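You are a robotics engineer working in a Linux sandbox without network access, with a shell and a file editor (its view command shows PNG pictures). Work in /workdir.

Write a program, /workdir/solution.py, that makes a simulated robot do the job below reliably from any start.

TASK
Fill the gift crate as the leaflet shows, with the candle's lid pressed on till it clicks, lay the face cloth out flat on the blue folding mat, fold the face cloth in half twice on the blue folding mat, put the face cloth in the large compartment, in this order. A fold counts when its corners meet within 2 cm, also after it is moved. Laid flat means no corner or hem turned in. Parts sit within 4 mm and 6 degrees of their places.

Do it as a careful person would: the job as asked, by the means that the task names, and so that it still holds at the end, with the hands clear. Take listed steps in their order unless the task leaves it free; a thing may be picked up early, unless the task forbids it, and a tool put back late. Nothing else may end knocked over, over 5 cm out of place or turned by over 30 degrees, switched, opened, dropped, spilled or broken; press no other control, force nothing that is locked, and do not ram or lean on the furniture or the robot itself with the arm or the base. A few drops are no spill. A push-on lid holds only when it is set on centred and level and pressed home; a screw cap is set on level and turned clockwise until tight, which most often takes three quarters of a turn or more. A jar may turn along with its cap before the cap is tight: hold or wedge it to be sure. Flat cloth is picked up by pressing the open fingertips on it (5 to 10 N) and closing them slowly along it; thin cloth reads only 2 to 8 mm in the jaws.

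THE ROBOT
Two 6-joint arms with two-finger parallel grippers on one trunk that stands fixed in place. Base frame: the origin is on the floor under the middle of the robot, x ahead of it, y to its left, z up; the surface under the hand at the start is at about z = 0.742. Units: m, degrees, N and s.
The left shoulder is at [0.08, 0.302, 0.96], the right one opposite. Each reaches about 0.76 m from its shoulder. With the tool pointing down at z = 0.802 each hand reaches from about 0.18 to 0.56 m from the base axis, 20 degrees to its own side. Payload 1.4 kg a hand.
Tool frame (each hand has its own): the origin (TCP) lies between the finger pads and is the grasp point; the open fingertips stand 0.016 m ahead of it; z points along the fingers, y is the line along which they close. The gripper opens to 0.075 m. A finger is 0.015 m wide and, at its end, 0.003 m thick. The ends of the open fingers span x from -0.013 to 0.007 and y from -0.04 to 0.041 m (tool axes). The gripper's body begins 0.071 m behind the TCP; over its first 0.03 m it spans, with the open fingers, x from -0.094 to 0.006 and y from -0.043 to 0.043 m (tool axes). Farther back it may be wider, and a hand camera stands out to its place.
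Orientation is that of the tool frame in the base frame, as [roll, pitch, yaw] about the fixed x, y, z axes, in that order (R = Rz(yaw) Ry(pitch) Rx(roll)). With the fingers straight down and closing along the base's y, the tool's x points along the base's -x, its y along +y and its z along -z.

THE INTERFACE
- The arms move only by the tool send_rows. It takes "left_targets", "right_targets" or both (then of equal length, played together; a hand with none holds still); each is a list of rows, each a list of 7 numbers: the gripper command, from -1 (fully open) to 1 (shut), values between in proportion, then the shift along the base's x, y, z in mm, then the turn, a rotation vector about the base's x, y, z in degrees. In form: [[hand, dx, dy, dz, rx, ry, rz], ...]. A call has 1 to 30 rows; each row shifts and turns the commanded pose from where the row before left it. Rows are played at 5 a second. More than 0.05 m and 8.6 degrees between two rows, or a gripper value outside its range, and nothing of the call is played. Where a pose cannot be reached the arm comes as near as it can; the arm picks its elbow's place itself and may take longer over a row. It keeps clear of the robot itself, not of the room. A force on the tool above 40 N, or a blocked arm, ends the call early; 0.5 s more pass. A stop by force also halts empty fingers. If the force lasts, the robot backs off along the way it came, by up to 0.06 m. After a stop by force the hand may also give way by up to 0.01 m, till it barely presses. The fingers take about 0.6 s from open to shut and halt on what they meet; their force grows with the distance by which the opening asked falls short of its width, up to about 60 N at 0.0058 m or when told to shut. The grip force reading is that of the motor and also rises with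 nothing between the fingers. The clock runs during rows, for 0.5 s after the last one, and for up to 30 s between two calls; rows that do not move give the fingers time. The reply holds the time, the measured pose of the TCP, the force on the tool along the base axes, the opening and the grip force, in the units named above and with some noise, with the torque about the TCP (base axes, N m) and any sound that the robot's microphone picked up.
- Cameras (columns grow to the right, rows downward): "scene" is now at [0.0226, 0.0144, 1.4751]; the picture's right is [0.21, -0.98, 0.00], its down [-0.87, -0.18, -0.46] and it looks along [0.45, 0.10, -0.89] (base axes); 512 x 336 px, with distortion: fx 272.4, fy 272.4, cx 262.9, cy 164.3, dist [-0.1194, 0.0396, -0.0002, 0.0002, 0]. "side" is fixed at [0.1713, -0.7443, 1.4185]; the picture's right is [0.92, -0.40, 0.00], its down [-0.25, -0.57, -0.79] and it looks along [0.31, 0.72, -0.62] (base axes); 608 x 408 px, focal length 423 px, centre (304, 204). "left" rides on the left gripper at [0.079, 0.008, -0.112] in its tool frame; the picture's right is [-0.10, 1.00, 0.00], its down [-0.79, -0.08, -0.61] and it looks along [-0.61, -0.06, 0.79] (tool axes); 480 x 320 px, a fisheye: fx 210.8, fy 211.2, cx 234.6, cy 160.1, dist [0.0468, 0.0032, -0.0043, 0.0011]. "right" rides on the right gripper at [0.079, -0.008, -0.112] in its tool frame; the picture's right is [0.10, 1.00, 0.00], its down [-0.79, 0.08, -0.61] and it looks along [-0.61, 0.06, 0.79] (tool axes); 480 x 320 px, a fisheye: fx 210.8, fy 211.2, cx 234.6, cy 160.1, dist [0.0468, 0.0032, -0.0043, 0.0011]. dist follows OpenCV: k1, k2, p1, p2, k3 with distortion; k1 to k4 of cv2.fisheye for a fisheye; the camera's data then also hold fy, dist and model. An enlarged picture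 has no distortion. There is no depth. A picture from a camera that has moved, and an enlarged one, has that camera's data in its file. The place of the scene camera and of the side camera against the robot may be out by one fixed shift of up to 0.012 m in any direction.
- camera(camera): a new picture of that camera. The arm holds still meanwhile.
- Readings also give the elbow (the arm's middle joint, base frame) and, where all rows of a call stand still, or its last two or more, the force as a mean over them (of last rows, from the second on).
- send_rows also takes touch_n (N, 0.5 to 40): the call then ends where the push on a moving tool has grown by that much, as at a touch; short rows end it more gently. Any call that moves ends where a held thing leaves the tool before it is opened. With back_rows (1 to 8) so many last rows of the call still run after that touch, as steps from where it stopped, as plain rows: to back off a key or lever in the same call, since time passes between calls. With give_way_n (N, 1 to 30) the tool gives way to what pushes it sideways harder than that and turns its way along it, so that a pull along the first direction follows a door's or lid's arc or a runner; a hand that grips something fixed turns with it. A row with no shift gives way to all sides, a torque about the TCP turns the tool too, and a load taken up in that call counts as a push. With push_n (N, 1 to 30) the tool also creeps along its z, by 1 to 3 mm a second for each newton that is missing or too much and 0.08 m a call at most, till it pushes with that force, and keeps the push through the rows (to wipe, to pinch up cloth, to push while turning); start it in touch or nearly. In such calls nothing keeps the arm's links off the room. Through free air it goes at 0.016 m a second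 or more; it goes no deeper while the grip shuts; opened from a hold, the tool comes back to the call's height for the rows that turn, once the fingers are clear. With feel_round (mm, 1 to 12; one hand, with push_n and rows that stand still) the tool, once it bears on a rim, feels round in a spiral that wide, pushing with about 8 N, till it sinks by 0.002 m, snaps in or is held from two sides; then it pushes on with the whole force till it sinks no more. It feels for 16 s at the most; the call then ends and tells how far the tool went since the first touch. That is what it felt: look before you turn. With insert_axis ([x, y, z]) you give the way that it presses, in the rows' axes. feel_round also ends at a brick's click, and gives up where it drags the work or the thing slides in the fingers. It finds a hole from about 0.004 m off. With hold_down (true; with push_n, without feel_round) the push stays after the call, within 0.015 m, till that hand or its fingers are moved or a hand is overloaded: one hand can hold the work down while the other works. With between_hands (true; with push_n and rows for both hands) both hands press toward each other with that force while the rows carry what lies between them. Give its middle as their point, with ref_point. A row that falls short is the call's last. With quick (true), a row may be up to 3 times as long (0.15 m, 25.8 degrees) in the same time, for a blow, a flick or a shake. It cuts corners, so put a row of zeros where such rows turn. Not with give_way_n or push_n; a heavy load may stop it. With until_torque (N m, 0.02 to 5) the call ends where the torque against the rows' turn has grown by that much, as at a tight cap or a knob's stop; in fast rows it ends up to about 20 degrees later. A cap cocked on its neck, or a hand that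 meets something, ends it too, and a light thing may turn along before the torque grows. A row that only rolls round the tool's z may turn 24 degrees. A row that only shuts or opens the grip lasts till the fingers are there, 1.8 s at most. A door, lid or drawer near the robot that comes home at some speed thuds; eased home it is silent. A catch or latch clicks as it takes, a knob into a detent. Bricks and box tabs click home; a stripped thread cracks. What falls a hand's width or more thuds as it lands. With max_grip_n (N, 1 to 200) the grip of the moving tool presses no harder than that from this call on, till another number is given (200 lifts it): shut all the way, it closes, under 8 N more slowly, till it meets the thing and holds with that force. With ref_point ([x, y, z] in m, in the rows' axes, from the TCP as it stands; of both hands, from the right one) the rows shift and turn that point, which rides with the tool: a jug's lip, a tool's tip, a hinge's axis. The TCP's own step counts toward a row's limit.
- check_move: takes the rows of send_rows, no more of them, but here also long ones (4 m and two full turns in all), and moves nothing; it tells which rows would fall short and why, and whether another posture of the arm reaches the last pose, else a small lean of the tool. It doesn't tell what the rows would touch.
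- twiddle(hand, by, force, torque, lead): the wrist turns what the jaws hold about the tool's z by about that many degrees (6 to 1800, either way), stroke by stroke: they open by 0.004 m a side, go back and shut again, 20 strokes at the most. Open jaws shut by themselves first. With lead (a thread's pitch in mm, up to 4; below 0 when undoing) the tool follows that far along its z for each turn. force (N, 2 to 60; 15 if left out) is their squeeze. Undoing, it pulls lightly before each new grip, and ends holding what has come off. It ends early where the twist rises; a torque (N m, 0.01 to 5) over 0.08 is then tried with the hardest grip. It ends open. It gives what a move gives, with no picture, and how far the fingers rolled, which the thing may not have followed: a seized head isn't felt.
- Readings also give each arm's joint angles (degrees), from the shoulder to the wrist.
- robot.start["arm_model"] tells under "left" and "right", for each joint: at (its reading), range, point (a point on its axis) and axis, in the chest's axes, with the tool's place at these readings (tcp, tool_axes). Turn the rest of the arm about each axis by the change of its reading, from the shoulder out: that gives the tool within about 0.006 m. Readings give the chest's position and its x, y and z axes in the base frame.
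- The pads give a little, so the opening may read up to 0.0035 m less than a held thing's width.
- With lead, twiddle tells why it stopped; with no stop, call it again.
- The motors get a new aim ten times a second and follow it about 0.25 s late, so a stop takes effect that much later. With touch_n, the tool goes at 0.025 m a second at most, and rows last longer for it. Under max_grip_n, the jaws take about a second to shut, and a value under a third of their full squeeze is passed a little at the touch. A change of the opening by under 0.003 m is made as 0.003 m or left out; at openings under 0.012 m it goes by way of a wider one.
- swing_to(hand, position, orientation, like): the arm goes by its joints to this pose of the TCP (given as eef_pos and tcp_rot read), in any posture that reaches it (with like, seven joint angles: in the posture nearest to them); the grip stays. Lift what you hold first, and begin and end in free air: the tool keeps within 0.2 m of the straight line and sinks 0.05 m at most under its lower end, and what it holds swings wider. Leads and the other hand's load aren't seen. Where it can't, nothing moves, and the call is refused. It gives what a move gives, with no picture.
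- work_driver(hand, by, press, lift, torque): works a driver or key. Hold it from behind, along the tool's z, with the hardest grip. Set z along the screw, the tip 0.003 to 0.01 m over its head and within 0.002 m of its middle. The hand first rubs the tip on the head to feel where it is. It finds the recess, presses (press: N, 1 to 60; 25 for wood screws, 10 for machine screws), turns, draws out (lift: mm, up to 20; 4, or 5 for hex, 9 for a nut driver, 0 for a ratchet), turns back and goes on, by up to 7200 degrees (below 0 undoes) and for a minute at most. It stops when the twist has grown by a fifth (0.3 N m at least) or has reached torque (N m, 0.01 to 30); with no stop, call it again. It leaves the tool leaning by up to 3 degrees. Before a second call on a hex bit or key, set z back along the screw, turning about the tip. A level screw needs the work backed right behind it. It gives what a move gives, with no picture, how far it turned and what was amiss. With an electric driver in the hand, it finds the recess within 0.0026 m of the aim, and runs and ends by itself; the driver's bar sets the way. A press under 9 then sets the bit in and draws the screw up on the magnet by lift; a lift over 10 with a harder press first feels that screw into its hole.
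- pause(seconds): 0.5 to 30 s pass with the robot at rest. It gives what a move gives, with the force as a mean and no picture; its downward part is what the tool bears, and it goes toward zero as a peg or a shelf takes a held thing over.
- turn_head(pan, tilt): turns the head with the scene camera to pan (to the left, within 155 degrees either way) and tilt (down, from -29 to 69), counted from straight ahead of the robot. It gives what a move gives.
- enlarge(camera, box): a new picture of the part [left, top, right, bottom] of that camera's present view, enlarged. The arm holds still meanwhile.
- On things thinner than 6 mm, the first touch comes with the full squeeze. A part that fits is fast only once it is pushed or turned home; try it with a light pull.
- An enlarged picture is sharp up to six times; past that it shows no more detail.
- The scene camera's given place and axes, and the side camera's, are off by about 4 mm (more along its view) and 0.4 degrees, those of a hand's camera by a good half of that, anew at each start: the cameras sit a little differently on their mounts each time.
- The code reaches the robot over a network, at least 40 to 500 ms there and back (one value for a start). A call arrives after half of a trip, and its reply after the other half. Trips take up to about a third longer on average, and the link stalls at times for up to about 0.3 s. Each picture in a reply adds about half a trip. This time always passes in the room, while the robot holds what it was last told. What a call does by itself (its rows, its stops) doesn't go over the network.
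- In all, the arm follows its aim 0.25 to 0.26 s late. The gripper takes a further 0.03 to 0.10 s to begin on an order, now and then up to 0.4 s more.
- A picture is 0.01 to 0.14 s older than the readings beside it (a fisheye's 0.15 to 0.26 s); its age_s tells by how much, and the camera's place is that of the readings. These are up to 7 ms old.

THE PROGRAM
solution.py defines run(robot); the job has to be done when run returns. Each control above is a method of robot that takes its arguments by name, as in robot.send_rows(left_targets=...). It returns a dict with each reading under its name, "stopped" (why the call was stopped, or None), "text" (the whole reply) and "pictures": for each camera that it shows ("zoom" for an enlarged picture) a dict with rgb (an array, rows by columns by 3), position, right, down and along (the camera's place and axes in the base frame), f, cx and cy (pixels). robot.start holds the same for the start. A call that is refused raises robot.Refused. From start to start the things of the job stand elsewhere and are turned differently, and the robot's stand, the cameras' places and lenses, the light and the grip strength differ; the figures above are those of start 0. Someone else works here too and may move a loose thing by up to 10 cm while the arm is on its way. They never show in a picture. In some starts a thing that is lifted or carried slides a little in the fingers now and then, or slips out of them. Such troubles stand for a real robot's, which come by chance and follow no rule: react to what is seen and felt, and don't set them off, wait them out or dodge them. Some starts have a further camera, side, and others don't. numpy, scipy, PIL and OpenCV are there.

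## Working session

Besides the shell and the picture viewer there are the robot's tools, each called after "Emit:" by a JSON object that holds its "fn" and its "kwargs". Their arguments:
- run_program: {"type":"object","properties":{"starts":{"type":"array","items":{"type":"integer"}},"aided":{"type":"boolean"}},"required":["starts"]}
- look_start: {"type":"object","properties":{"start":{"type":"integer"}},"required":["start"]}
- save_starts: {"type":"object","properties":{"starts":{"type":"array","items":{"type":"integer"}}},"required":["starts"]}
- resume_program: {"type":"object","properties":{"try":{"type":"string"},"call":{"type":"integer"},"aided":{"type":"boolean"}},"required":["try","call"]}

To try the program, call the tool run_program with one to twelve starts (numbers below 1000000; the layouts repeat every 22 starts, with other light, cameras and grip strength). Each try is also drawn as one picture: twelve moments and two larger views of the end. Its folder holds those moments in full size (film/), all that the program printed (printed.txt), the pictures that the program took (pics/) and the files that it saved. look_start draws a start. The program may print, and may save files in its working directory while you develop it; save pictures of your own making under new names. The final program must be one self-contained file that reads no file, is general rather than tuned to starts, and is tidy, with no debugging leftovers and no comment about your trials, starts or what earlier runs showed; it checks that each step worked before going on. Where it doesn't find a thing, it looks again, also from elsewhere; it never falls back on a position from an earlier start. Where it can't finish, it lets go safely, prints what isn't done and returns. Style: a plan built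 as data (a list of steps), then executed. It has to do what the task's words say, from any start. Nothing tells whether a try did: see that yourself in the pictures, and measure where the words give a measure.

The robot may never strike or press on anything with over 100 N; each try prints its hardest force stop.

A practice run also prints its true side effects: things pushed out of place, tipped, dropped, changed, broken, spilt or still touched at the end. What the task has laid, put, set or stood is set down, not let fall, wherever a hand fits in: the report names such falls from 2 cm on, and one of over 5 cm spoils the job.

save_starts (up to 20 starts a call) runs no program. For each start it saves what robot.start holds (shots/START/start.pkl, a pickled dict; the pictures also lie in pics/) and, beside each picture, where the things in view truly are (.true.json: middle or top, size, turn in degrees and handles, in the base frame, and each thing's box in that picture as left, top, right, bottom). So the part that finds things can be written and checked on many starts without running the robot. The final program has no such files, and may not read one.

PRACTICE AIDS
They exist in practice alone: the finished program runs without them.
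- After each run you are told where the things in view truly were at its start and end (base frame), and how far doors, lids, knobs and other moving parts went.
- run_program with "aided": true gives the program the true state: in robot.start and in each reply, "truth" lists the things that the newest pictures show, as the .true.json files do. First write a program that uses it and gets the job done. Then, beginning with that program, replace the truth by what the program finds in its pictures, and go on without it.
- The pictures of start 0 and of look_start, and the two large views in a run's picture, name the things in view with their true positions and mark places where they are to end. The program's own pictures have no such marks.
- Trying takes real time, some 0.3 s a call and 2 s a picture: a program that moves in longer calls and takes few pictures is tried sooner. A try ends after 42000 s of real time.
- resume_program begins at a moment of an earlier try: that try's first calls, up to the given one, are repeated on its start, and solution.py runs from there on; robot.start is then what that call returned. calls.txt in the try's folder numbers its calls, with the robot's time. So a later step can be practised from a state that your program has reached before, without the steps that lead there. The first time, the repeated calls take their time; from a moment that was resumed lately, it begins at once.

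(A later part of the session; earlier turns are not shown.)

```bash
cd /workdir && ls -la runs/045_start572 runs/049_start1045 | head -50; du -sm runs/045_start572/* | sort -n | tail -5; du -sm runs/022_*/* | sort -n | tail -4
```

```text
runs/045_start572:
total 512904
drwxr-xr-x   4 agent agent     4096 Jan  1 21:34 .
drwxr-xr-x 404 agent agent    16384 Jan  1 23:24 ..
-rw-r--r--   1 agent agent 53468264 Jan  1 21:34 calls.pkl
-rw-r--r--   1 agent agent    10300 Jan  1  1970 calls.txt
drwxr-xr-x   2 agent agent     4096 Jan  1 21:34 film
-rw-r--r--   1 agent agent  1516401 Jan  1  1970 film.png
-rw-r--r--   1 agent agent     7082 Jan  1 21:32 lags.txt
-rw-r--r--   1 agent agent    56219 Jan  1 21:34 log.txt
-rw-r--r--   1 agent agent   313392 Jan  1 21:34 outlines.pkl
drwxr-xr-x   2 agent agent    20480 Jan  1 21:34 pics
-rw-r--r--   1 agent agent        0 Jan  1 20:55 printed.txt
-rw-r--r--   1 agent agent       64 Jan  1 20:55 solution.py
-rw-r--r--   1 agent agent 29310766 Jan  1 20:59 state_103.pkl
-rw-r--r--   1 agent agent 29310774 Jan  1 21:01 state_144.pkl
-rw-r--r--   1 agent agent 29310777 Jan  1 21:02 state_173.pkl
-rw-r--r--   1 agent agent 29310783 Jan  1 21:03 state_204.pkl
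-rw-r--r--   1 agent agent 29310039 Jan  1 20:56 state_23.pkl
-rw-r--r--   1 agent agent 29310783 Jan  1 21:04 state_233.pkl
-rw-r--r--   1 agent agent 29310777 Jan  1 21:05 state_257.pkl
-rw-r--r--   1 agent agent 29310729 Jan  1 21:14 state_342.pkl
-rw-r--r--   1 agent agent 29310738 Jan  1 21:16 state_361.pkl
-rw-r--r--   1 agent agent 29310596 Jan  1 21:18 state_377.pkl
-rw-r--r--   1 agent agent 29308638 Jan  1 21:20 state_392.pkl
-rw-r--r--   1 agent agent 29310733 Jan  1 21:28 state_446.pkl
-rw-r--r--   1 agent agent 29310735 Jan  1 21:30 state_464.pkl
-rw-r--r--   1 agent agent 29310602 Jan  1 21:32 state_481.pkl
-rw-r--r--   1 agent agent 29310189 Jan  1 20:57 state_56.pkl
-rw-r--r--   1 agent agent 29310196 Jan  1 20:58 state_76.pkl
-rw-r--r--   1 agent agent   789798 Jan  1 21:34 tracks.pkl

runs/049_start1045:
total 1552
drwxr-xr-x   4 agent agent    4096 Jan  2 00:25 .
drwxr-xr-x 404 agent agent   16384 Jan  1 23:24 ..
-rw-r--r--   1 agent agent   19000 Jan  1  1970 calls.txt
drwxr-xr-x   2 agent agent    4096 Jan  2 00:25 film
-rw-r--r--   1 agent agent 1365548 Jan  1  1970 film.png
drwxr-xr-x   2 agent agent   24576 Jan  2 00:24 pics
-rw-r--r--   1 agent agent    1180 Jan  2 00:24 printed.txt
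-rw-r--r--   1 agent agent  142032 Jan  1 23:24 solution.py
28	runs/045_start572/state_481.pkl
28	runs/045_start572/state_56.pkl
28	runs/045_start572/state_76.pkl
49	runs/045_start572/pics
51	runs/045_start572/calls.pkl
28	runs/022_start284/state_418.pkl
28	runs/022_start284/state_47.pkl
28	runs/022_start284/state_67.pkl
28	runs/022_start284/state_94.pkl
```

```bash
cd /workdir && grep -n "state_" dev/*.py | head -5; find runs -maxdepth 2 -name 'state_*.pkl' | wc -l; find runs -maxdepth 2 -name 'state_*.pkl' -delete; df -h /workdir | tail -1
```

```text
dev/askew.py:5:    d='/workdir/runs/'+d.replace('_','_start'); C=calls(d); fs=sorted(glob.glob(d+'/state_*.pkl'),key=lambda f:int(f.split('_')[-1][:-4]))
dev/held.py:9:    T=list(loadall(d+'/tracks.pkl')); C={c[2].get('n'):c for c in calls(d)}; fs=sorted(glob.glob(d+'/state_*.pkl'),key=lambda f:int(f.split('_')[-1][:-4]))
dev/ins.py:8:    b=pickle.load(open(d+'/state_%d.pkl'%n,'rb'))[0]; V=[]; truth={}
dev/job.py:7:    pickle.dump((b,extra,rec.truth,rec.n),open('state_%d.pkl'%rec.n,'wb')); b.rig.robot=r; rec.log('CHECKPOINT',rec.n)
dev/land.py:5:    fs=sorted((int(f.split('_')[-1][:-4]),f) for f in glob.glob('/workdir/runs/'+d.replace('_','_start')+'/state_*.pkl'))
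2273
/dev/vda        252G   18G   65G  21% /
```

Emit:
{"fn": "run_program", "kwargs": {"starts": [1046,1047,1048,1049,1050,1051,1052,1053,1054,1055,1056,1057], "aided": false}}

```text
start 1046: the program ran to its end; ended at 590 s after 353 calls; force stops 0; side effects: none; picture: runs/050_start1046/film.png
truly, at the start (base frame, m): crate divider middle [0.447, -0.521, 0.771], turned -8.0 degrees; cork insert middle [0.686, -0.339, 0.753], turned 105.0 degrees; shower gel bottle middle [0.441, 0.378, 0.781], turned -121.0 degrees; lotion bottle middle [0.64, 0.155, 0.781], turned -164.0 degrees; lip balm stick middle [0.505, 0.224, 0.774], turned 20.0 degrees; bath salts jar middle [0.554, 0.254, 0.771], turned -170.0 degrees; travel candle middle [0.624, 0.378, 0.762], turned -57.0 degrees; candle lid middle [0.585, 0.179, 0.746], turned -90.0 degrees; face cloth middle [0.379, 0.256, 0.761], its own corners [[0.405, 0.329, 0.745], [0.327, 0.268, 0.743], [0.358, 0.115, 0.745], [0.478, 0.307, 0.745]], 33% lying open; blue folding mat top [0.43, -0.035, 0.742], turned -90.0 degrees; large compartment top [0.395, -0.33, 0.745], turned -90.0 degrees; gift crate middle [0.43, -0.33, 0.763], turned -90.0 degrees
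truly, at the end (base frame, m): crate divider middle [0.499, -0.328, 0.772], turned -90.0 degrees; cork insert middle [0.539, -0.327, 0.759], turned -90.0 degrees; shower gel bottle middle [0.539, -0.252, 0.799], turned 149.0 degrees; lotion bottle middle [0.54, -0.288, 0.799], turned 126.0 degrees; lip balm stick middle [0.54, -0.318, 0.792], turned -51.0 degrees; bath salts jar middle [0.54, -0.352, 0.789], turned 160.0 degrees; travel candle middle [0.54, -0.395, 0.78], turned -156.0 degrees; candle lid middle [0.54, -0.395, 0.801], turned 114.0 degrees; face cloth middle [0.395, -0.327, 0.758], its own corners [[0.331, -0.266, 0.749], [0.328, -0.271, 0.765], [0.331, -0.259, 0.757], [0.334, -0.261, 0.753]], 27% lying open; blue folding mat top [0.43, -0.035, 0.742], turned -90.0 degrees; large compartment top [0.399, -0.329, 0.745], turned -90.0 degrees; divider holder middle [0.447, -0.522, 0.748], turned -8.0 degrees; gift crate middle [0.434, -0.329, 0.763], turned -90.0 degrees; yellow ribbon spool middle [0.336, 0.895, 0.77], turned -90.0 degrees
lid: the lid is no longer where it was
All steps are done.

start 1047: the program ran to its end; ended at 799 s after 488 calls; force stops 0; side effects: none; picture: runs/050_start1047/film.png
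truly, at the start (base frame, m): crate divider middle [0.524, -0.565, 0.771], turned -5.0 degrees; cork insert middle [0.786, -0.465, 0.753], turned -167.0 degrees; shower gel bottle middle [0.522, 0.387, 0.781], turned -131.0 degrees; lotion bottle middle [0.713, 0.278, 0.781], turned 52.0 degrees; lip balm stick middle [0.703, 0.21, 0.774], turned 68.0 degrees; bath salts jar middle [0.656, 0.131, 0.771], turned -142.0 degrees; travel candle middle [0.592, 0.277, 0.762], turned -68.0 degrees; candle lid middle [0.719, -0.077, 0.746], turned -7.0 degrees; face cloth middle [0.48, 0.156, 0.761], its own corners [[0.507, 0.229, 0.747], [0.427, 0.169, 0.743], [0.452, 0.016, 0.745], [0.577, 0.206, 0.747]], 34% lying open; blue folding mat top [0.53, -0.085, 0.742], turned -90.0 degrees; large compartment top [0.495, -0.38, 0.745], turned -90.0 degrees; gift crate middle [0.53, -0.38, 0.763], turned -90.0 degrees
truly, at the end (base frame, m): crate divider middle [0.559, -0.386, 0.772], turned 90.0 degrees; cork insert middle [0.598, -0.386, 0.759], turned -90.0 degrees; shower gel bottle middle [0.599, -0.311, 0.799], turned 128.0 degrees; lotion bottle middle [0.599, -0.347, 0.799], turned -19.0 degrees; lip balm stick middle [0.599, -0.378, 0.792], turned -10.0 degrees; bath salts jar middle [0.599, -0.411, 0.789], turned 177.0 degrees; travel candle middle [0.599, -0.455, 0.78], turned -154.0 degrees; candle lid middle [0.599, -0.455, 0.801], turned -55.0 degrees; face cloth middle [0.458, -0.38, 0.758], its own corners [[0.398, -0.311, 0.749], [0.398, -0.32, 0.768], [0.399, -0.308, 0.759], [0.405, -0.307, 0.753]], 26% lying open; blue folding mat top [0.53, -0.085, 0.742], turned -90.0 degrees; large compartment top [0.458, -0.385, 0.745], turned -90.0 degrees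; gift crate middle [0.493, -0.385, 0.763], turned -90.0 degrees; divider holder middle [0.524, -0.566, 0.748], turned -4.0 degrees
lid: the lid has shifted too far in the jaws
lid: the lid has shifted too far in the jaws
lid: the lid has shifted too far in the jaws
lid: the lid has shifted too far in the jaws
lid: the lid has shifted too far in the jaws
All steps are done.

start 1048: the program ran to its end; ended at 683 s after 346 calls; force stops 0; side effects: none; picture: runs/050_start1048/film.png
truly, at the start (base frame, m): crate divider middle [0.392, -0.524, 0.771], turned 2.0 degrees; cork insert middle [0.672, -0.359, 0.753], turned -127.0 degrees; shower gel bottle middle [0.507, 0.294, 0.781], turned 132.0 degrees; lotion bottle middle [0.398, 0.392, 0.781], turned 53.0 degrees; lip balm stick middle [0.633, 0.007, 0.774], turned 132.0 degrees; bath salts jar middle [0.485, 0.393, 0.771], turned 82.0 degrees; travel candle middle [0.631, 0.369, 0.762], turned -114.0 degrees; candle lid middle [0.639, 0.213, 0.746], turned 31.0 degrees; face cloth middle [0.338, 0.249, 0.76], its own corners [[0.361, 0.32, 0.743], [0.282, 0.263, 0.743], [0.314, 0.106, 0.745], [0.436, 0.311, 0.744]], 36% lying open; blue folding mat top [0.43, -0.035, 0.742], turned -90.0 degrees; large compartment top [0.395, -0.33, 0.745], turned -90.0 degrees; gift crate middle [0.43, -0.33, 0.763], turned -90.0 degrees
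truly, at the end (base frame, m): crate divider middle [0.496, -0.329, 0.772], turned -90.0 degrees; cork insert middle [0.536, -0.328, 0.759], turned -90.0 degrees; shower gel bottle middle [0.536, -0.253, 0.799], turned 42.0 degrees; lotion bottle middle [0.536, -0.289, 0.799], turned -57.0 degrees; lip balm stick middle [0.536, -0.319, 0.792], turned 72.0 degrees; bath salts jar middle [0.536, -0.352, 0.789], turned 22.0 degrees; travel candle middle [0.537, -0.396, 0.78], turned 135.0 degrees; candle lid middle [0.537, -0.396, 0.801], turned -100.0 degrees; face cloth middle [0.386, -0.329, 0.758], its own corners [[0.33, -0.261, 0.749], [0.33, -0.266, 0.767], [0.331, -0.252, 0.759], [0.328, -0.255, 0.753]], 27% lying open; blue folding mat top [0.43, -0.035, 0.742], turned -90.0 degrees; large compartment top [0.396, -0.33, 0.745], turned -90.0 degrees; divider holder middle [0.393, -0.526, 0.748], turned 3.0 degrees; gift crate middle [0.431, -0.329, 0.763], turned -90.0 degrees; yellow ribbon spool middle [0.336, 0.895, 0.77], turned -90.0 degrees
All steps are done.

start 1049: the program ran to its end; ended at 500 s after 329 calls; force stops 0; side effects: none; picture: runs/050_start1049/film.png
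truly, at the start (base frame, m): crate divider middle [0.37, -0.395, 0.771], turned 25.0 degrees; cork insert middle [0.616, -0.265, 0.753], turned -85.0 degrees; shower gel bottle middle [0.654, 0.181, 0.781], turned 132.0 degrees; lotion bottle middle [0.712, 0.244, 0.781], turned 22.0 degrees; lip balm stick middle [0.694, 0.373, 0.774], turned -142.0 degrees; bath salts jar middle [0.471, 0.449, 0.771], turned -6.0 degrees; travel candle middle [0.496, 0.292, 0.762], turned 90.0 degrees; candle lid middle [0.591, 0.34, 0.746], turned -40.0 degrees; face cloth middle [0.313, 0.328, 0.762], its own corners [[0.33, 0.402, 0.743], [0.26, 0.329, 0.743], [0.316, 0.188, 0.745], [0.394, 0.396, 0.746]], 33% lying open; blue folding mat top [0.43, 0.065, 0.742], turned -90.0 degrees; large compartment top [0.395, -0.23, 0.745], turned -90.0 degrees; gift crate middle [0.43, -0.23, 0.763], turned -90.0 degrees; divider holder middle [0.37, -0.395, 0.748], turned 25.0 degrees
truly, at the end (base frame, m): crate divider middle [0.495, -0.231, 0.772], turned 90.0 degrees; cork insert middle [0.535, -0.23, 0.759], turned -90.0 degrees; shower gel bottle middle [0.536, -0.156, 0.799], turned 62.0 degrees; lotion bottle middle [0.536, -0.19, 0.799], turned -28.0 degrees; lip balm stick middle [0.536, -0.221, 0.792], turned 136.0 degrees; bath salts jar middle [0.536, -0.254, 0.789], turned -56.0 degrees; travel candle middle [0.536, -0.299, 0.78], turned 9.0 degrees; candle lid middle [0.536, -0.299, 0.801], turned -67.0 degrees; face cloth middle [0.381, -0.237, 0.758], its own corners [[0.323, -0.174, 0.749], [0.329, -0.162, 0.77], [0.329, -0.16, 0.757], [0.331, -0.162, 0.751]], 26% lying open; blue folding mat top [0.43, 0.065, 0.742], turned -90.0 degrees; large compartment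 top [0.395, -0.23, 0.745], turned -90.0 degrees; divider holder middle [0.372, -0.398, 0.748], turned 25.0 degrees; gift crate middle [0.43, -0.23, 0.763], turned -90.0 degrees
All steps are done.

start 1050: the program ran to its end; ended at 737 s after 408 calls; force stops 0; side effects: none; picture: runs/050_start1050/film.png
truly, at the start (base frame, m): crate divider middle [0.441, -0.536, 0.771], turned 16.0 degrees; cork insert middle [0.72, -0.48, 0.753], turned 91.0 degrees; shower gel bottle middle [0.628, 0.219, 0.781], turned 54.0 degrees; lotion bottle middle [0.685, 0.044, 0.781], turned 51.0 degrees; lip balm stick middle [0.568, 0.139, 0.774], turned 83.0 degrees; bath salts jar middle [0.55, 0.219, 0.771], turned 166.0 degrees; travel candle middle [0.668, 0.104, 0.762], turned -144.0 degrees; candle lid middle [0.722, 0.223, 0.746], turned 1.0 degrees; face cloth middle [0.352, 0.164, 0.761], its own corners [[0.389, 0.231, 0.747], [0.3, 0.182, 0.743], [0.311, 0.024, 0.744], [0.451, 0.208, 0.744]], 33% lying open; blue folding mat top [0.48, -0.085, 0.742], turned -90.0 degrees; large compartment top [0.445, -0.38, 0.745], turned -90.0 degrees; gift crate middle [0.48, -0.38, 0.763], turned -90.0 degrees
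truly, at the end (base frame, m): crate divider middle [0.546, -0.378, 0.772], turned -90.0 degrees; cork insert middle [0.586, -0.377, 0.759], turned -90.0 degrees; shower gel bottle middle [0.586, -0.302, 0.799], turned -27.0 degrees; lotion bottle middle [0.586, -0.339, 0.799], turned -9.0 degrees; lip balm stick middle [0.586, -0.369, 0.792], turned -1.0 degrees; bath salts jar middle [0.587, -0.402, 0.789], turned 86.0 degrees; travel candle middle [0.587, -0.447, 0.78], turned 153.0 degrees; candle lid middle [0.587, -0.447, 0.801], turned -126.0 degrees; face cloth middle [0.443, -0.38, 0.759], its own corners [[0.411, -0.307, 0.749], [0.394, -0.31, 0.767], [0.395, -0.3, 0.755], [0.399, -0.298, 0.749]], 27% lying open; blue folding mat top [0.48, -0.085, 0.742], turned -90.0 degrees; large compartment top [0.446, -0.379, 0.745], turned -90.0 degrees; divider holder middle [0.441, -0.537, 0.748], turned 16.0 degrees; gift crate middle [0.481, -0.379, 0.763], turned -90.0 degrees
candle: the candle is no longer where it was
All steps are done.

start 1051: the program ran to its end; ended at 534 s after 323 calls; force stops 0; side effects: none; picture: runs/050_start1051/film.png
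truly, at the start (base frame, m): crate divider middle [0.352, -0.366, 0.771], turned -34.0 degrees; cork insert middle [0.623, -0.171, 0.753], turned -92.0 degrees; shower gel bottle middle [0.673, 0.47, 0.781], turned 6.0 degrees; lotion bottle middle [0.625, 0.446, 0.781], turned 174.0 degrees; lip balm stick middle [0.634, 0.047, 0.774], turned -66.0 degrees; bath salts jar middle [0.495, 0.51, 0.771], turned -9.0 degrees; travel candle middle [0.492, 0.364, 0.762], turned -140.0 degrees; candle lid middle [0.612, 0.351, 0.746], turned 76.0 degrees; face cloth middle [0.325, 0.433, 0.762], its own corners [[0.366, 0.499, 0.748], [0.275, 0.455, 0.743], [0.275, 0.3, 0.743], [0.417, 0.466, 0.746]], 33% lying open; blue folding mat top [0.43, 0.115, 0.742], turned -90.0 degrees; large compartment top [0.395, -0.18, 0.745], turned -90.0 degrees; divider holder middle [0.352, -0.366, 0.748], turned -34.0 degrees; gift crate middle [0.43, -0.18, 0.763], turned -90.0 degrees
truly, at the end (base frame, m): crate divider middle [0.496, -0.182, 0.772], turned 90.0 degrees; cork insert middle [0.535, -0.183, 0.759], turned -90.0 degrees; shower gel bottle middle [0.536, -0.109, 0.799], turned -94.0 degrees; lotion bottle middle [0.536, -0.143, 0.799], turned 94.0 degrees; lip balm stick middle [0.536, -0.174, 0.792], turned -126.0 degrees; bath salts jar middle [0.536, -0.207, 0.789], turned -79.0 degrees; travel candle middle [0.536, -0.251, 0.78], turned 157.0 degrees; candle lid middle [0.536, -0.251, 0.801], turned 35.0 degrees; face cloth middle [0.392, -0.196, 0.761], its own corners [[0.365, -0.125, 0.75], [0.361, -0.11, 0.755], [0.361, -0.105, 0.76], [0.355, -0.117, 0.776]], 26% lying open; blue folding mat top [0.43, 0.115, 0.742], turned -90.0 degrees; large compartment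 top [0.395, -0.181, 0.745], turned -90.0 degrees; divider holder middle [0.353, -0.365, 0.748], turned -35.0 degrees; gift crate middle [0.43, -0.181, 0.763], turned -90.0 degrees
All steps are done.

start 1052: the program ran to its end; ended at 1174 s after 614 calls; force stops 0; side effects: none; picture: runs/050_start1052/film.png
truly, at the start (base frame, m): crate divider middle [0.381, -0.426, 0.771], turned 18.0 degrees; cork insert middle [0.617, -0.228, 0.753], turned -86.0 degrees; shower gel bottle middle [0.676, 0.306, 0.781], turned 138.0 degrees; lotion bottle middle [0.706, 0.385, 0.781], turned 106.0 degrees; lip balm stick middle [0.473, 0.322, 0.774], turned -75.0 degrees; bath salts jar middle [0.518, 0.416, 0.771], turned 121.0 degrees; travel candle middle [0.625, 0.124, 0.762], turned 118.0 degrees; candle lid middle [0.608, 0.432, 0.746], turned -34.0 degrees; face cloth middle [0.32, 0.368, 0.762], its own corners [[0.359, 0.428, 0.743], [0.27, 0.386, 0.743], [0.28, 0.232, 0.745], [0.42, 0.409, 0.744]], 33% lying open; blue folding mat top [0.43, 0.065, 0.742], turned -90.0 degrees; large compartment top [0.395, -0.23, 0.745], turned -90.0 degrees; gift crate middle [0.43, -0.23, 0.763], turned -90.0 degrees; divider holder middle [0.381, -0.426, 0.748], turned 18.0 degrees
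truly, at the end (base frame, m): crate divider middle [0.496, -0.232, 0.772], turned 90.0 degrees; cork insert middle [0.535, -0.233, 0.759], turned -90.0 degrees; shower gel bottle middle [0.536, -0.159, 0.799], turned 47.0 degrees; lotion bottle middle [0.536, -0.195, 0.799], turned 25.0 degrees; lip balm stick middle [0.536, -0.225, 0.792], turned -156.0 degrees; bath salts jar middle [0.536, -0.257, 0.789], turned 60.0 degrees; travel candle middle [0.536, -0.301, 0.78], turned 47.0 degrees; candle lid middle [0.536, -0.301, 0.801], turned -75.0 degrees; face cloth middle [0.386, -0.234, 0.759], its own corners [[0.348, -0.153, 0.749], [0.343, -0.154, 0.772], [0.358, -0.145, 0.763], [0.357, -0.151, 0.751]], 26% lying open; blue folding mat top [0.43, 0.065, 0.742], turned -90.0 degrees; large compartment top [0.395, -0.231, 0.745], turned -90.0 degrees; divider holder middle [0.383, -0.428, 0.748], turned 19.0 degrees; gift crate middle [0.43, -0.231, 0.763], turned -90.0 degrees
Could not put the face cloth in the large compartment: the face cloth does not lie folded in the large compartment
face cloth: the jaws did not get the layers that they should
face cloth: the jaws did not get the layers that they should
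face cloth: the jaws did not get the layers that they should
face cloth: the jaws did not get the layers that they should
face cloth: the jaws did not get the layers that they should
face cloth: out of reach
Could not fold the face cloth in half again: the corners of the face cloth do not meet
All steps are done.

start 1053: the program ran to its end; ended at 785 s after 470 calls; force stops 0; side effects: none; picture: runs/050_start1053/film.png
truly, at the start (base frame, m): crate divider middle [0.456, -0.486, 0.771], turned -16.0 degrees; cork insert middle [0.679, -0.195, 0.753], turned 92.0 degrees; shower gel bottle middle [0.435, 0.373, 0.781], turned 166.0 degrees; lotion bottle middle [0.525, 0.217, 0.781], turned -53.0 degrees; lip balm stick middle [0.693, 0.071, 0.774], turned 62.0 degrees; bath salts jar middle [0.588, 0.201, 0.771], turned 71.0 degrees; travel candle middle [0.684, 0.227, 0.762], turned 90.0 degrees; candle lid middle [0.783, 0.232, 0.746], turned 122.0 degrees; face cloth middle [0.372, 0.24, 0.761], its own corners [[0.408, 0.311, 0.743], [0.322, 0.257, 0.743], [0.328, 0.104, 0.745], [0.475, 0.279, 0.745]], 34% lying open; blue folding mat top [0.48, -0.035, 0.742], turned -90.0 degrees; large compartment top [0.445, -0.33, 0.745], turned -90.0 degrees; gift crate middle [0.48, -0.33, 0.763], turned -90.0 degrees
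truly, at the end (base frame, m): crate divider middle [0.546, -0.326, 0.772], turned -90.0 degrees; cork insert middle [0.586, -0.326, 0.759], turned -89.0 degrees; shower gel bottle middle [0.586, -0.251, 0.799], turned 65.0 degrees; lotion bottle middle [0.586, -0.287, 0.799], turned -133.0 degrees; lip balm stick middle [0.586, -0.318, 0.792], turned -8.0 degrees; bath salts jar middle [0.587, -0.351, 0.789], turned -9.0 degrees; travel candle middle [0.587, -0.394, 0.78], turned -9.0 degrees; candle lid middle [0.587, -0.394, 0.801], turned 74.0 degrees; face cloth middle [0.443, -0.333, 0.759], its own corners [[0.392, -0.266, 0.749], [0.38, -0.265, 0.764], [0.388, -0.254, 0.757], [0.394, -0.262, 0.754]], 27% lying open; blue folding mat top [0.48, -0.035, 0.742], turned -90.0 degrees; large compartment top [0.446, -0.328, 0.745], turned -90.0 degrees; divider holder middle [0.456, -0.487, 0.748], turned -15.0 degrees; gift crate middle [0.481, -0.328, 0.763], turned -90.0 degrees
insert: a hand was stopped on its way: stopped in row 5 (right hand): the held thing left the tool; the commanded pose is now the measured one
insert: a hand was stopped on its way: stopped in row 5 (right hand): the held thing left the tool; the commanded pose is now the measured one
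All steps are done.

start 1054: the program ran to its end; ended at 985 s after 604 calls; force stops 0; side effects: none; picture: runs/050_start1054/film.png
truly, at the start (base frame, m): crate divider middle [0.392, -0.374, 0.771], turned -21.0 degrees; cork insert middle [0.617, -0.142, 0.753], turned -93.0 degrees; shower gel bottle middle [0.521, 0.357, 0.781], turned -173.0 degrees; lotion bottle middle [0.573, 0.482, 0.781], turned 116.0 degrees; lip balm stick middle [0.754, 0.431, 0.774], turned 150.0 degrees; bath salts jar middle [0.48, 0.448, 0.771], turned 104.0 degrees; travel candle middle [0.619, 0.313, 0.762], turned 176.0 degrees; candle lid middle [0.606, 0.416, 0.746], turned -136.0 degrees; face cloth middle [0.343, 0.455, 0.762], its own corners [[0.386, 0.506, 0.743], [0.294, 0.478, 0.743], [0.286, 0.324, 0.743], [0.449, 0.489, 0.744]], 33% lying open; blue folding mat top [0.43, 0.115, 0.742], turned -90.0 degrees; large compartment top [0.395, -0.18, 0.745], turned -90.0 degrees; gift crate middle [0.43, -0.18, 0.763], turned -90.0 degrees; divider holder middle [0.392, -0.374, 0.748], turned -21.0 degrees
truly, at the end (base frame, m): crate divider middle [0.497, -0.181, 0.772], turned 90.0 degrees; cork insert middle [0.537, -0.181, 0.759], turned -90.0 degrees; shower gel bottle middle [0.538, -0.106, 0.799], turned 96.0 degrees; lotion bottle middle [0.538, -0.141, 0.799], turned 26.0 degrees; lip balm stick middle [0.537, -0.172, 0.792], turned 59.0 degrees; bath salts jar middle [0.537, -0.205, 0.789], turned 41.0 degrees; travel candle middle [0.537, -0.249, 0.78], turned 86.0 degrees; candle lid middle [0.537, -0.249, 0.801], turned -176.0 degrees; face cloth middle [0.385, -0.187, 0.758], its own corners [[0.327, -0.119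, 0.749], [0.326, -0.12, 0.769], [0.335, -0.107, 0.76], [0.334, -0.11, 0.754]], 27% lying open; blue folding mat top [0.43, 0.115, 0.742], turned -90.0 degrees; large compartment top [0.397, -0.18, 0.745], turned -90.0 degrees; divider holder middle [0.392, -0.374, 0.748], turned -21.0 degrees; gift crate middle [0.432, -0.18, 0.763], turned -90.0 degrees
divider: the divider did not go in
insert: the insert has shifted too far in the jaws
bath salts: a hand was stopped on its way: stopped in row 8 (left hand): the held thing left the tool; the commanded pose is now the measured one
Could not fold the face cloth in half again: the corners of the face cloth do not meet
All steps are done.

start 1055: the program ran to its end; ended at 4748 s after 3447 calls; force stops 3, the hardest at 44 N; side effects: none; picture: runs/050_start1055/film.png
truly, at the start (base frame, m): crate divider middle [0.474, -0.491, 0.771], turned -22.0 degrees; cork insert middle [0.755, -0.397, 0.753], turned -78.0 degrees; shower gel bottle middle [0.549, 0.341, 0.781], turned 152.0 degrees; lotion bottle middle [0.511, 0.183, 0.781], turned 102.0 degrees; lip balm stick middle [0.535, 0.277, 0.774], turned 120.0 degrees; bath salts jar middle [0.662, -0.02, 0.772], turned 156.0 degrees; travel candle middle [0.612, 0.417, 0.762], turned -137.0 degrees; candle lid middle [0.625, 0.207, 0.746], turned -61.0 degrees; face cloth middle [0.368, 0.223, 0.762], its own corners [[0.378, 0.301, 0.748], [0.313, 0.224, 0.743], [0.368, 0.081, 0.745], [0.445, 0.296, 0.744]], 33% lying open; blue folding mat top [0.48, -0.035, 0.742], turned -90.0 degrees; large compartment top [0.445, -0.33, 0.745], turned -90.0 degrees; gift crate middle [0.48, -0.33, 0.763], turned -90.0 degrees
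truly, at the end (base frame, m): crate divider middle [0.545, -0.329, 0.772], turned -90.0 degrees; cork insert middle [0.585, -0.33, 0.759], turned -90.0 degrees; shower gel bottle middle [0.585, -0.256, 0.799], turned 48.0 degrees; lotion bottle middle [0.586, -0.291, 0.799], turned 22.0 degrees; lip balm stick middle [0.586, -0.321, 0.792], turned 30.0 degrees; bath salts jar middle [0.586, -0.355, 0.789], turned 126.0 degrees; travel candle middle [0.588, -0.399, 0.786], turned 109.0 degrees; candle lid middle [0.372, -0.02, 0.748], turned -94.0 degrees; face cloth middle [0.368, 0.223, 0.762], its own corners [[0.378, 0.301, 0.748], [0.313, 0.224, 0.743], [0.368, 0.081, 0.745], [0.445, 0.296, 0.744]], 33% lying open; blue folding mat top [0.48, -0.035, 0.742], turned -90.0 degrees; large compartment top [0.445, -0.33, 0.745], turned -90.0 degrees; divider holder middle [0.474, -0.491, 0.748], turned -22.0 degrees; gift crate middle [0.48, -0.33, 0.763], turned -90.0 degrees
dle is no longer where it was
lid: the candle is no longer where it was
lid: the candle is no longer where it was
lid: the candle is no longer where it was
lid: the candle is no longer where it was
lid: the candle is no longer where it was
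lid: the candle is no longer where it was
Could not press the lid on the candle till it clicks: the candle is no longer where it was
lid: the candle is no longer where it was
lid: the candle is no longer where it was
lid: the candle is no longer where it was
lid: the candle is no longer where it was
lid: the candle is no longer where it was
lid: the candle is no longer where it was
lid: the candle is no longer where it was
lid: the candle is no longer where it was
lid: the candle is no longer where it was
lid: the candle is no longer where it was
lid: the candle is no longer where it was
lid: the candle is no longer where it was
lid: the candle is no longer where it was
lid: the candle is no longer where it was
lid: the candle is no longer where it was
lid: the candle is no longer where it was
lid: the candle is no longer where it was
lid: the candle is no longer where it was
lid: the candle is no longer where it was
lid: the candle is no longer where it was
Could not press the lid on the candle till it clicks: the candle is no longer where it was
lid: the candle is no longer where it was
lid: the candle is no longer where it was
lid: the candle is no longer where it was
lid: the candle is no longer where it was
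lid: the candle is no longer where it was
lid: the candle is no longer where it was
lid: the candle is no longer where it was
lid: the candle is no longer where it was
lid: the candle is no longer where it was
lid: the candle is no longer where it was
lid: the candle is no longer where it was
lid: the candle is no longer where it was
lid: the candle is no longer where it was
lid: the candle is no longer where it was
lid: the candle is no longer where it was
lid: the candle is no longer where it was
lid: the candle is no longer where it was
lid: the candle is no longer where it was
lid: the candle is no longer where it was
lid: the candle is no longer where it was
Could not press the lid on the candle till it clicks: the candle is no longer where it was
Not done: press the lid on the candle till it clicks; lay the face cloth out flat on the mat; fold the face cloth in half; fold the face cloth in half again; put the face cloth in the large compartment; make sure that the crate is still filled as the leaflet shows

start 1056: the program ran to its end; ended at 540 s after 361 calls; force stops 0; side effects: none; picture: runs/050_start1056/film.png
truly, at the start (base frame, m): crate divider middle [0.47, -0.42, 0.771], turned -6.0 degrees; cork insert middle [0.565, -0.241, 0.753], turned -93.0 degrees; shower gel bottle middle [0.505, 0.464, 0.781], turned 76.0 degrees; lotion bottle middle [0.594, 0.139, 0.781], turned 96.0 degrees; lip balm stick middle [0.532, 0.416, 0.774], turned -127.0 degrees; bath salts jar middle [0.447, 0.369, 0.771], turned -123.0 degrees; travel candle middle [0.525, 0.34, 0.762], turned -117.0 degrees; candle lid middle [0.573, 0.076, 0.746], turned -23.0 degrees; face cloth middle [0.268, 0.43, 0.761], its own corners [[0.309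, 0.496, 0.746], [0.219, 0.451, 0.743], [0.213, 0.299, 0.743], [0.375, 0.462, 0.745]], 34% lying open; blue folding mat top [0.38, 0.065, 0.742], turned -90.0 degrees; large compartment top [0.345, -0.23, 0.745], turned -90.0 degrees; gift crate middle [0.38, -0.23, 0.763], turned -90.0 degrees; divider holder middle [0.47, -0.42, 0.748], turned -6.0 degrees
truly, at the end (base frame, m): crate divider middle [0.445, -0.233, 0.772], turned 90.0 degrees; cork insert middle [0.485, -0.231, 0.759], turned -90.0 degrees; shower gel bottle middle [0.487, -0.156, 0.799], turned -12.0 degrees; lotion bottle middle [0.486, -0.192, 0.799], turned 46.0 degrees; lip balm stick middle [0.486, -0.222, 0.792], turned 124.0 degrees; bath salts jar middle [0.486, -0.255, 0.789], turned -162.0 degrees; travel candle middle [0.486, -0.3, 0.78], turned -148.0 degrees; candle lid middle [0.486, -0.3, 0.801], turned -14.0 degrees; face cloth middle [0.338, -0.233, 0.758], its own corners [[0.296, -0.156, 0.749], [0.296, -0.159, 0.77], [0.297, -0.154, 0.761], [0.3, -0.147, 0.752]], 26% lying open; blue folding mat top [0.38, 0.065, 0.742], turned -90.0 degrees; large compartment top [0.345, -0.231, 0.745], turned -90.0 degrees; divider holder middle [0.47, -0.422, 0.748], turned -5.0 degrees; gift crate middle [0.38, -0.232, 0.763], turned -90.0 degrees
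All steps are done.

start 1057: the program ran to its end; ended at 573 s after 316 calls; force stops 0; side effects: none; picture: runs/050_start1057/film.png
truly, at the start (base frame, m): crate divider middle [0.518, -0.563, 0.771], turned -19.0 degrees; cork insert middle [0.735, -0.475, 0.753], turned -21.0 degrees; shower gel bottle middle [0.674, 0.194, 0.781], turned 164.0 degrees; lotion bottle middle [0.609, 0.199, 0.781], turned 159.0 degrees; lip balm stick middle [0.59, 0.278, 0.774], turned 96.0 degrees; bath salts jar middle [0.764, 0.165, 0.771], turned 20.0 degrees; travel candle middle [0.686, -0.052, 0.762], turned -70.0 degrees; candle lid middle [0.553, 0.367, 0.746], turned -74.0 degrees; face cloth middle [0.386, 0.28, 0.762], its own corners [[0.428, 0.344, 0.748], [0.336, 0.302, 0.743], [0.338, 0.146, 0.743], [0.487, 0.314, 0.745]], 33% lying open; blue folding mat top [0.48, -0.085, 0.742], turned -90.0 degrees; large compartment top [0.445, -0.38, 0.745], turned -90.0 degrees; gift crate middle [0.48, -0.38, 0.763], turned -90.0 degrees
truly, at the end (base frame, m): crate divider middle [0.546, -0.38, 0.772], turned -90.0 degrees; cork insert middle [0.586, -0.379, 0.759], turned -90.0 degrees; shower gel bottle middle [0.586, -0.304, 0.799], turned 86.0 degrees; lotion bottle middle [0.587, -0.34, 0.799], turned 77.0 degrees; lip balm stick middle [0.587, -0.371, 0.792], turned -2.0 degrees; bath salts jar middle [0.587, -0.403, 0.789], turned -50.0 degrees; travel candle middle [0.588, -0.448, 0.78], turned -97.0 degrees; candle lid middle [0.588, -0.448, 0.801], turned 138.0 degrees; face cloth middle [0.447, -0.376, 0.759], its own corners [[0.4, -0.302, 0.749], [0.395, -0.308, 0.769], [0.399, -0.302, 0.761], [0.4, -0.295, 0.753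]], 26% lying open; blue folding mat top [0.48, -0.085, 0.742], turned -90.0 degrees; large compartment top [0.446, -0.38, 0.745], turned -90.0 degrees; gift crate middle [0.481, -0.379, 0.763], turned -90.0 degrees; divider holder middle [0.519, -0.562, 0.748], turned -19.0 degrees; yellow ribbon spool middle [0.386, 0.845, 0.77], turned -90.0 degrees; purple ribbon spool middle [0.438, 0.845, 0.77], turned -90.0 degrees
All steps are done.
```

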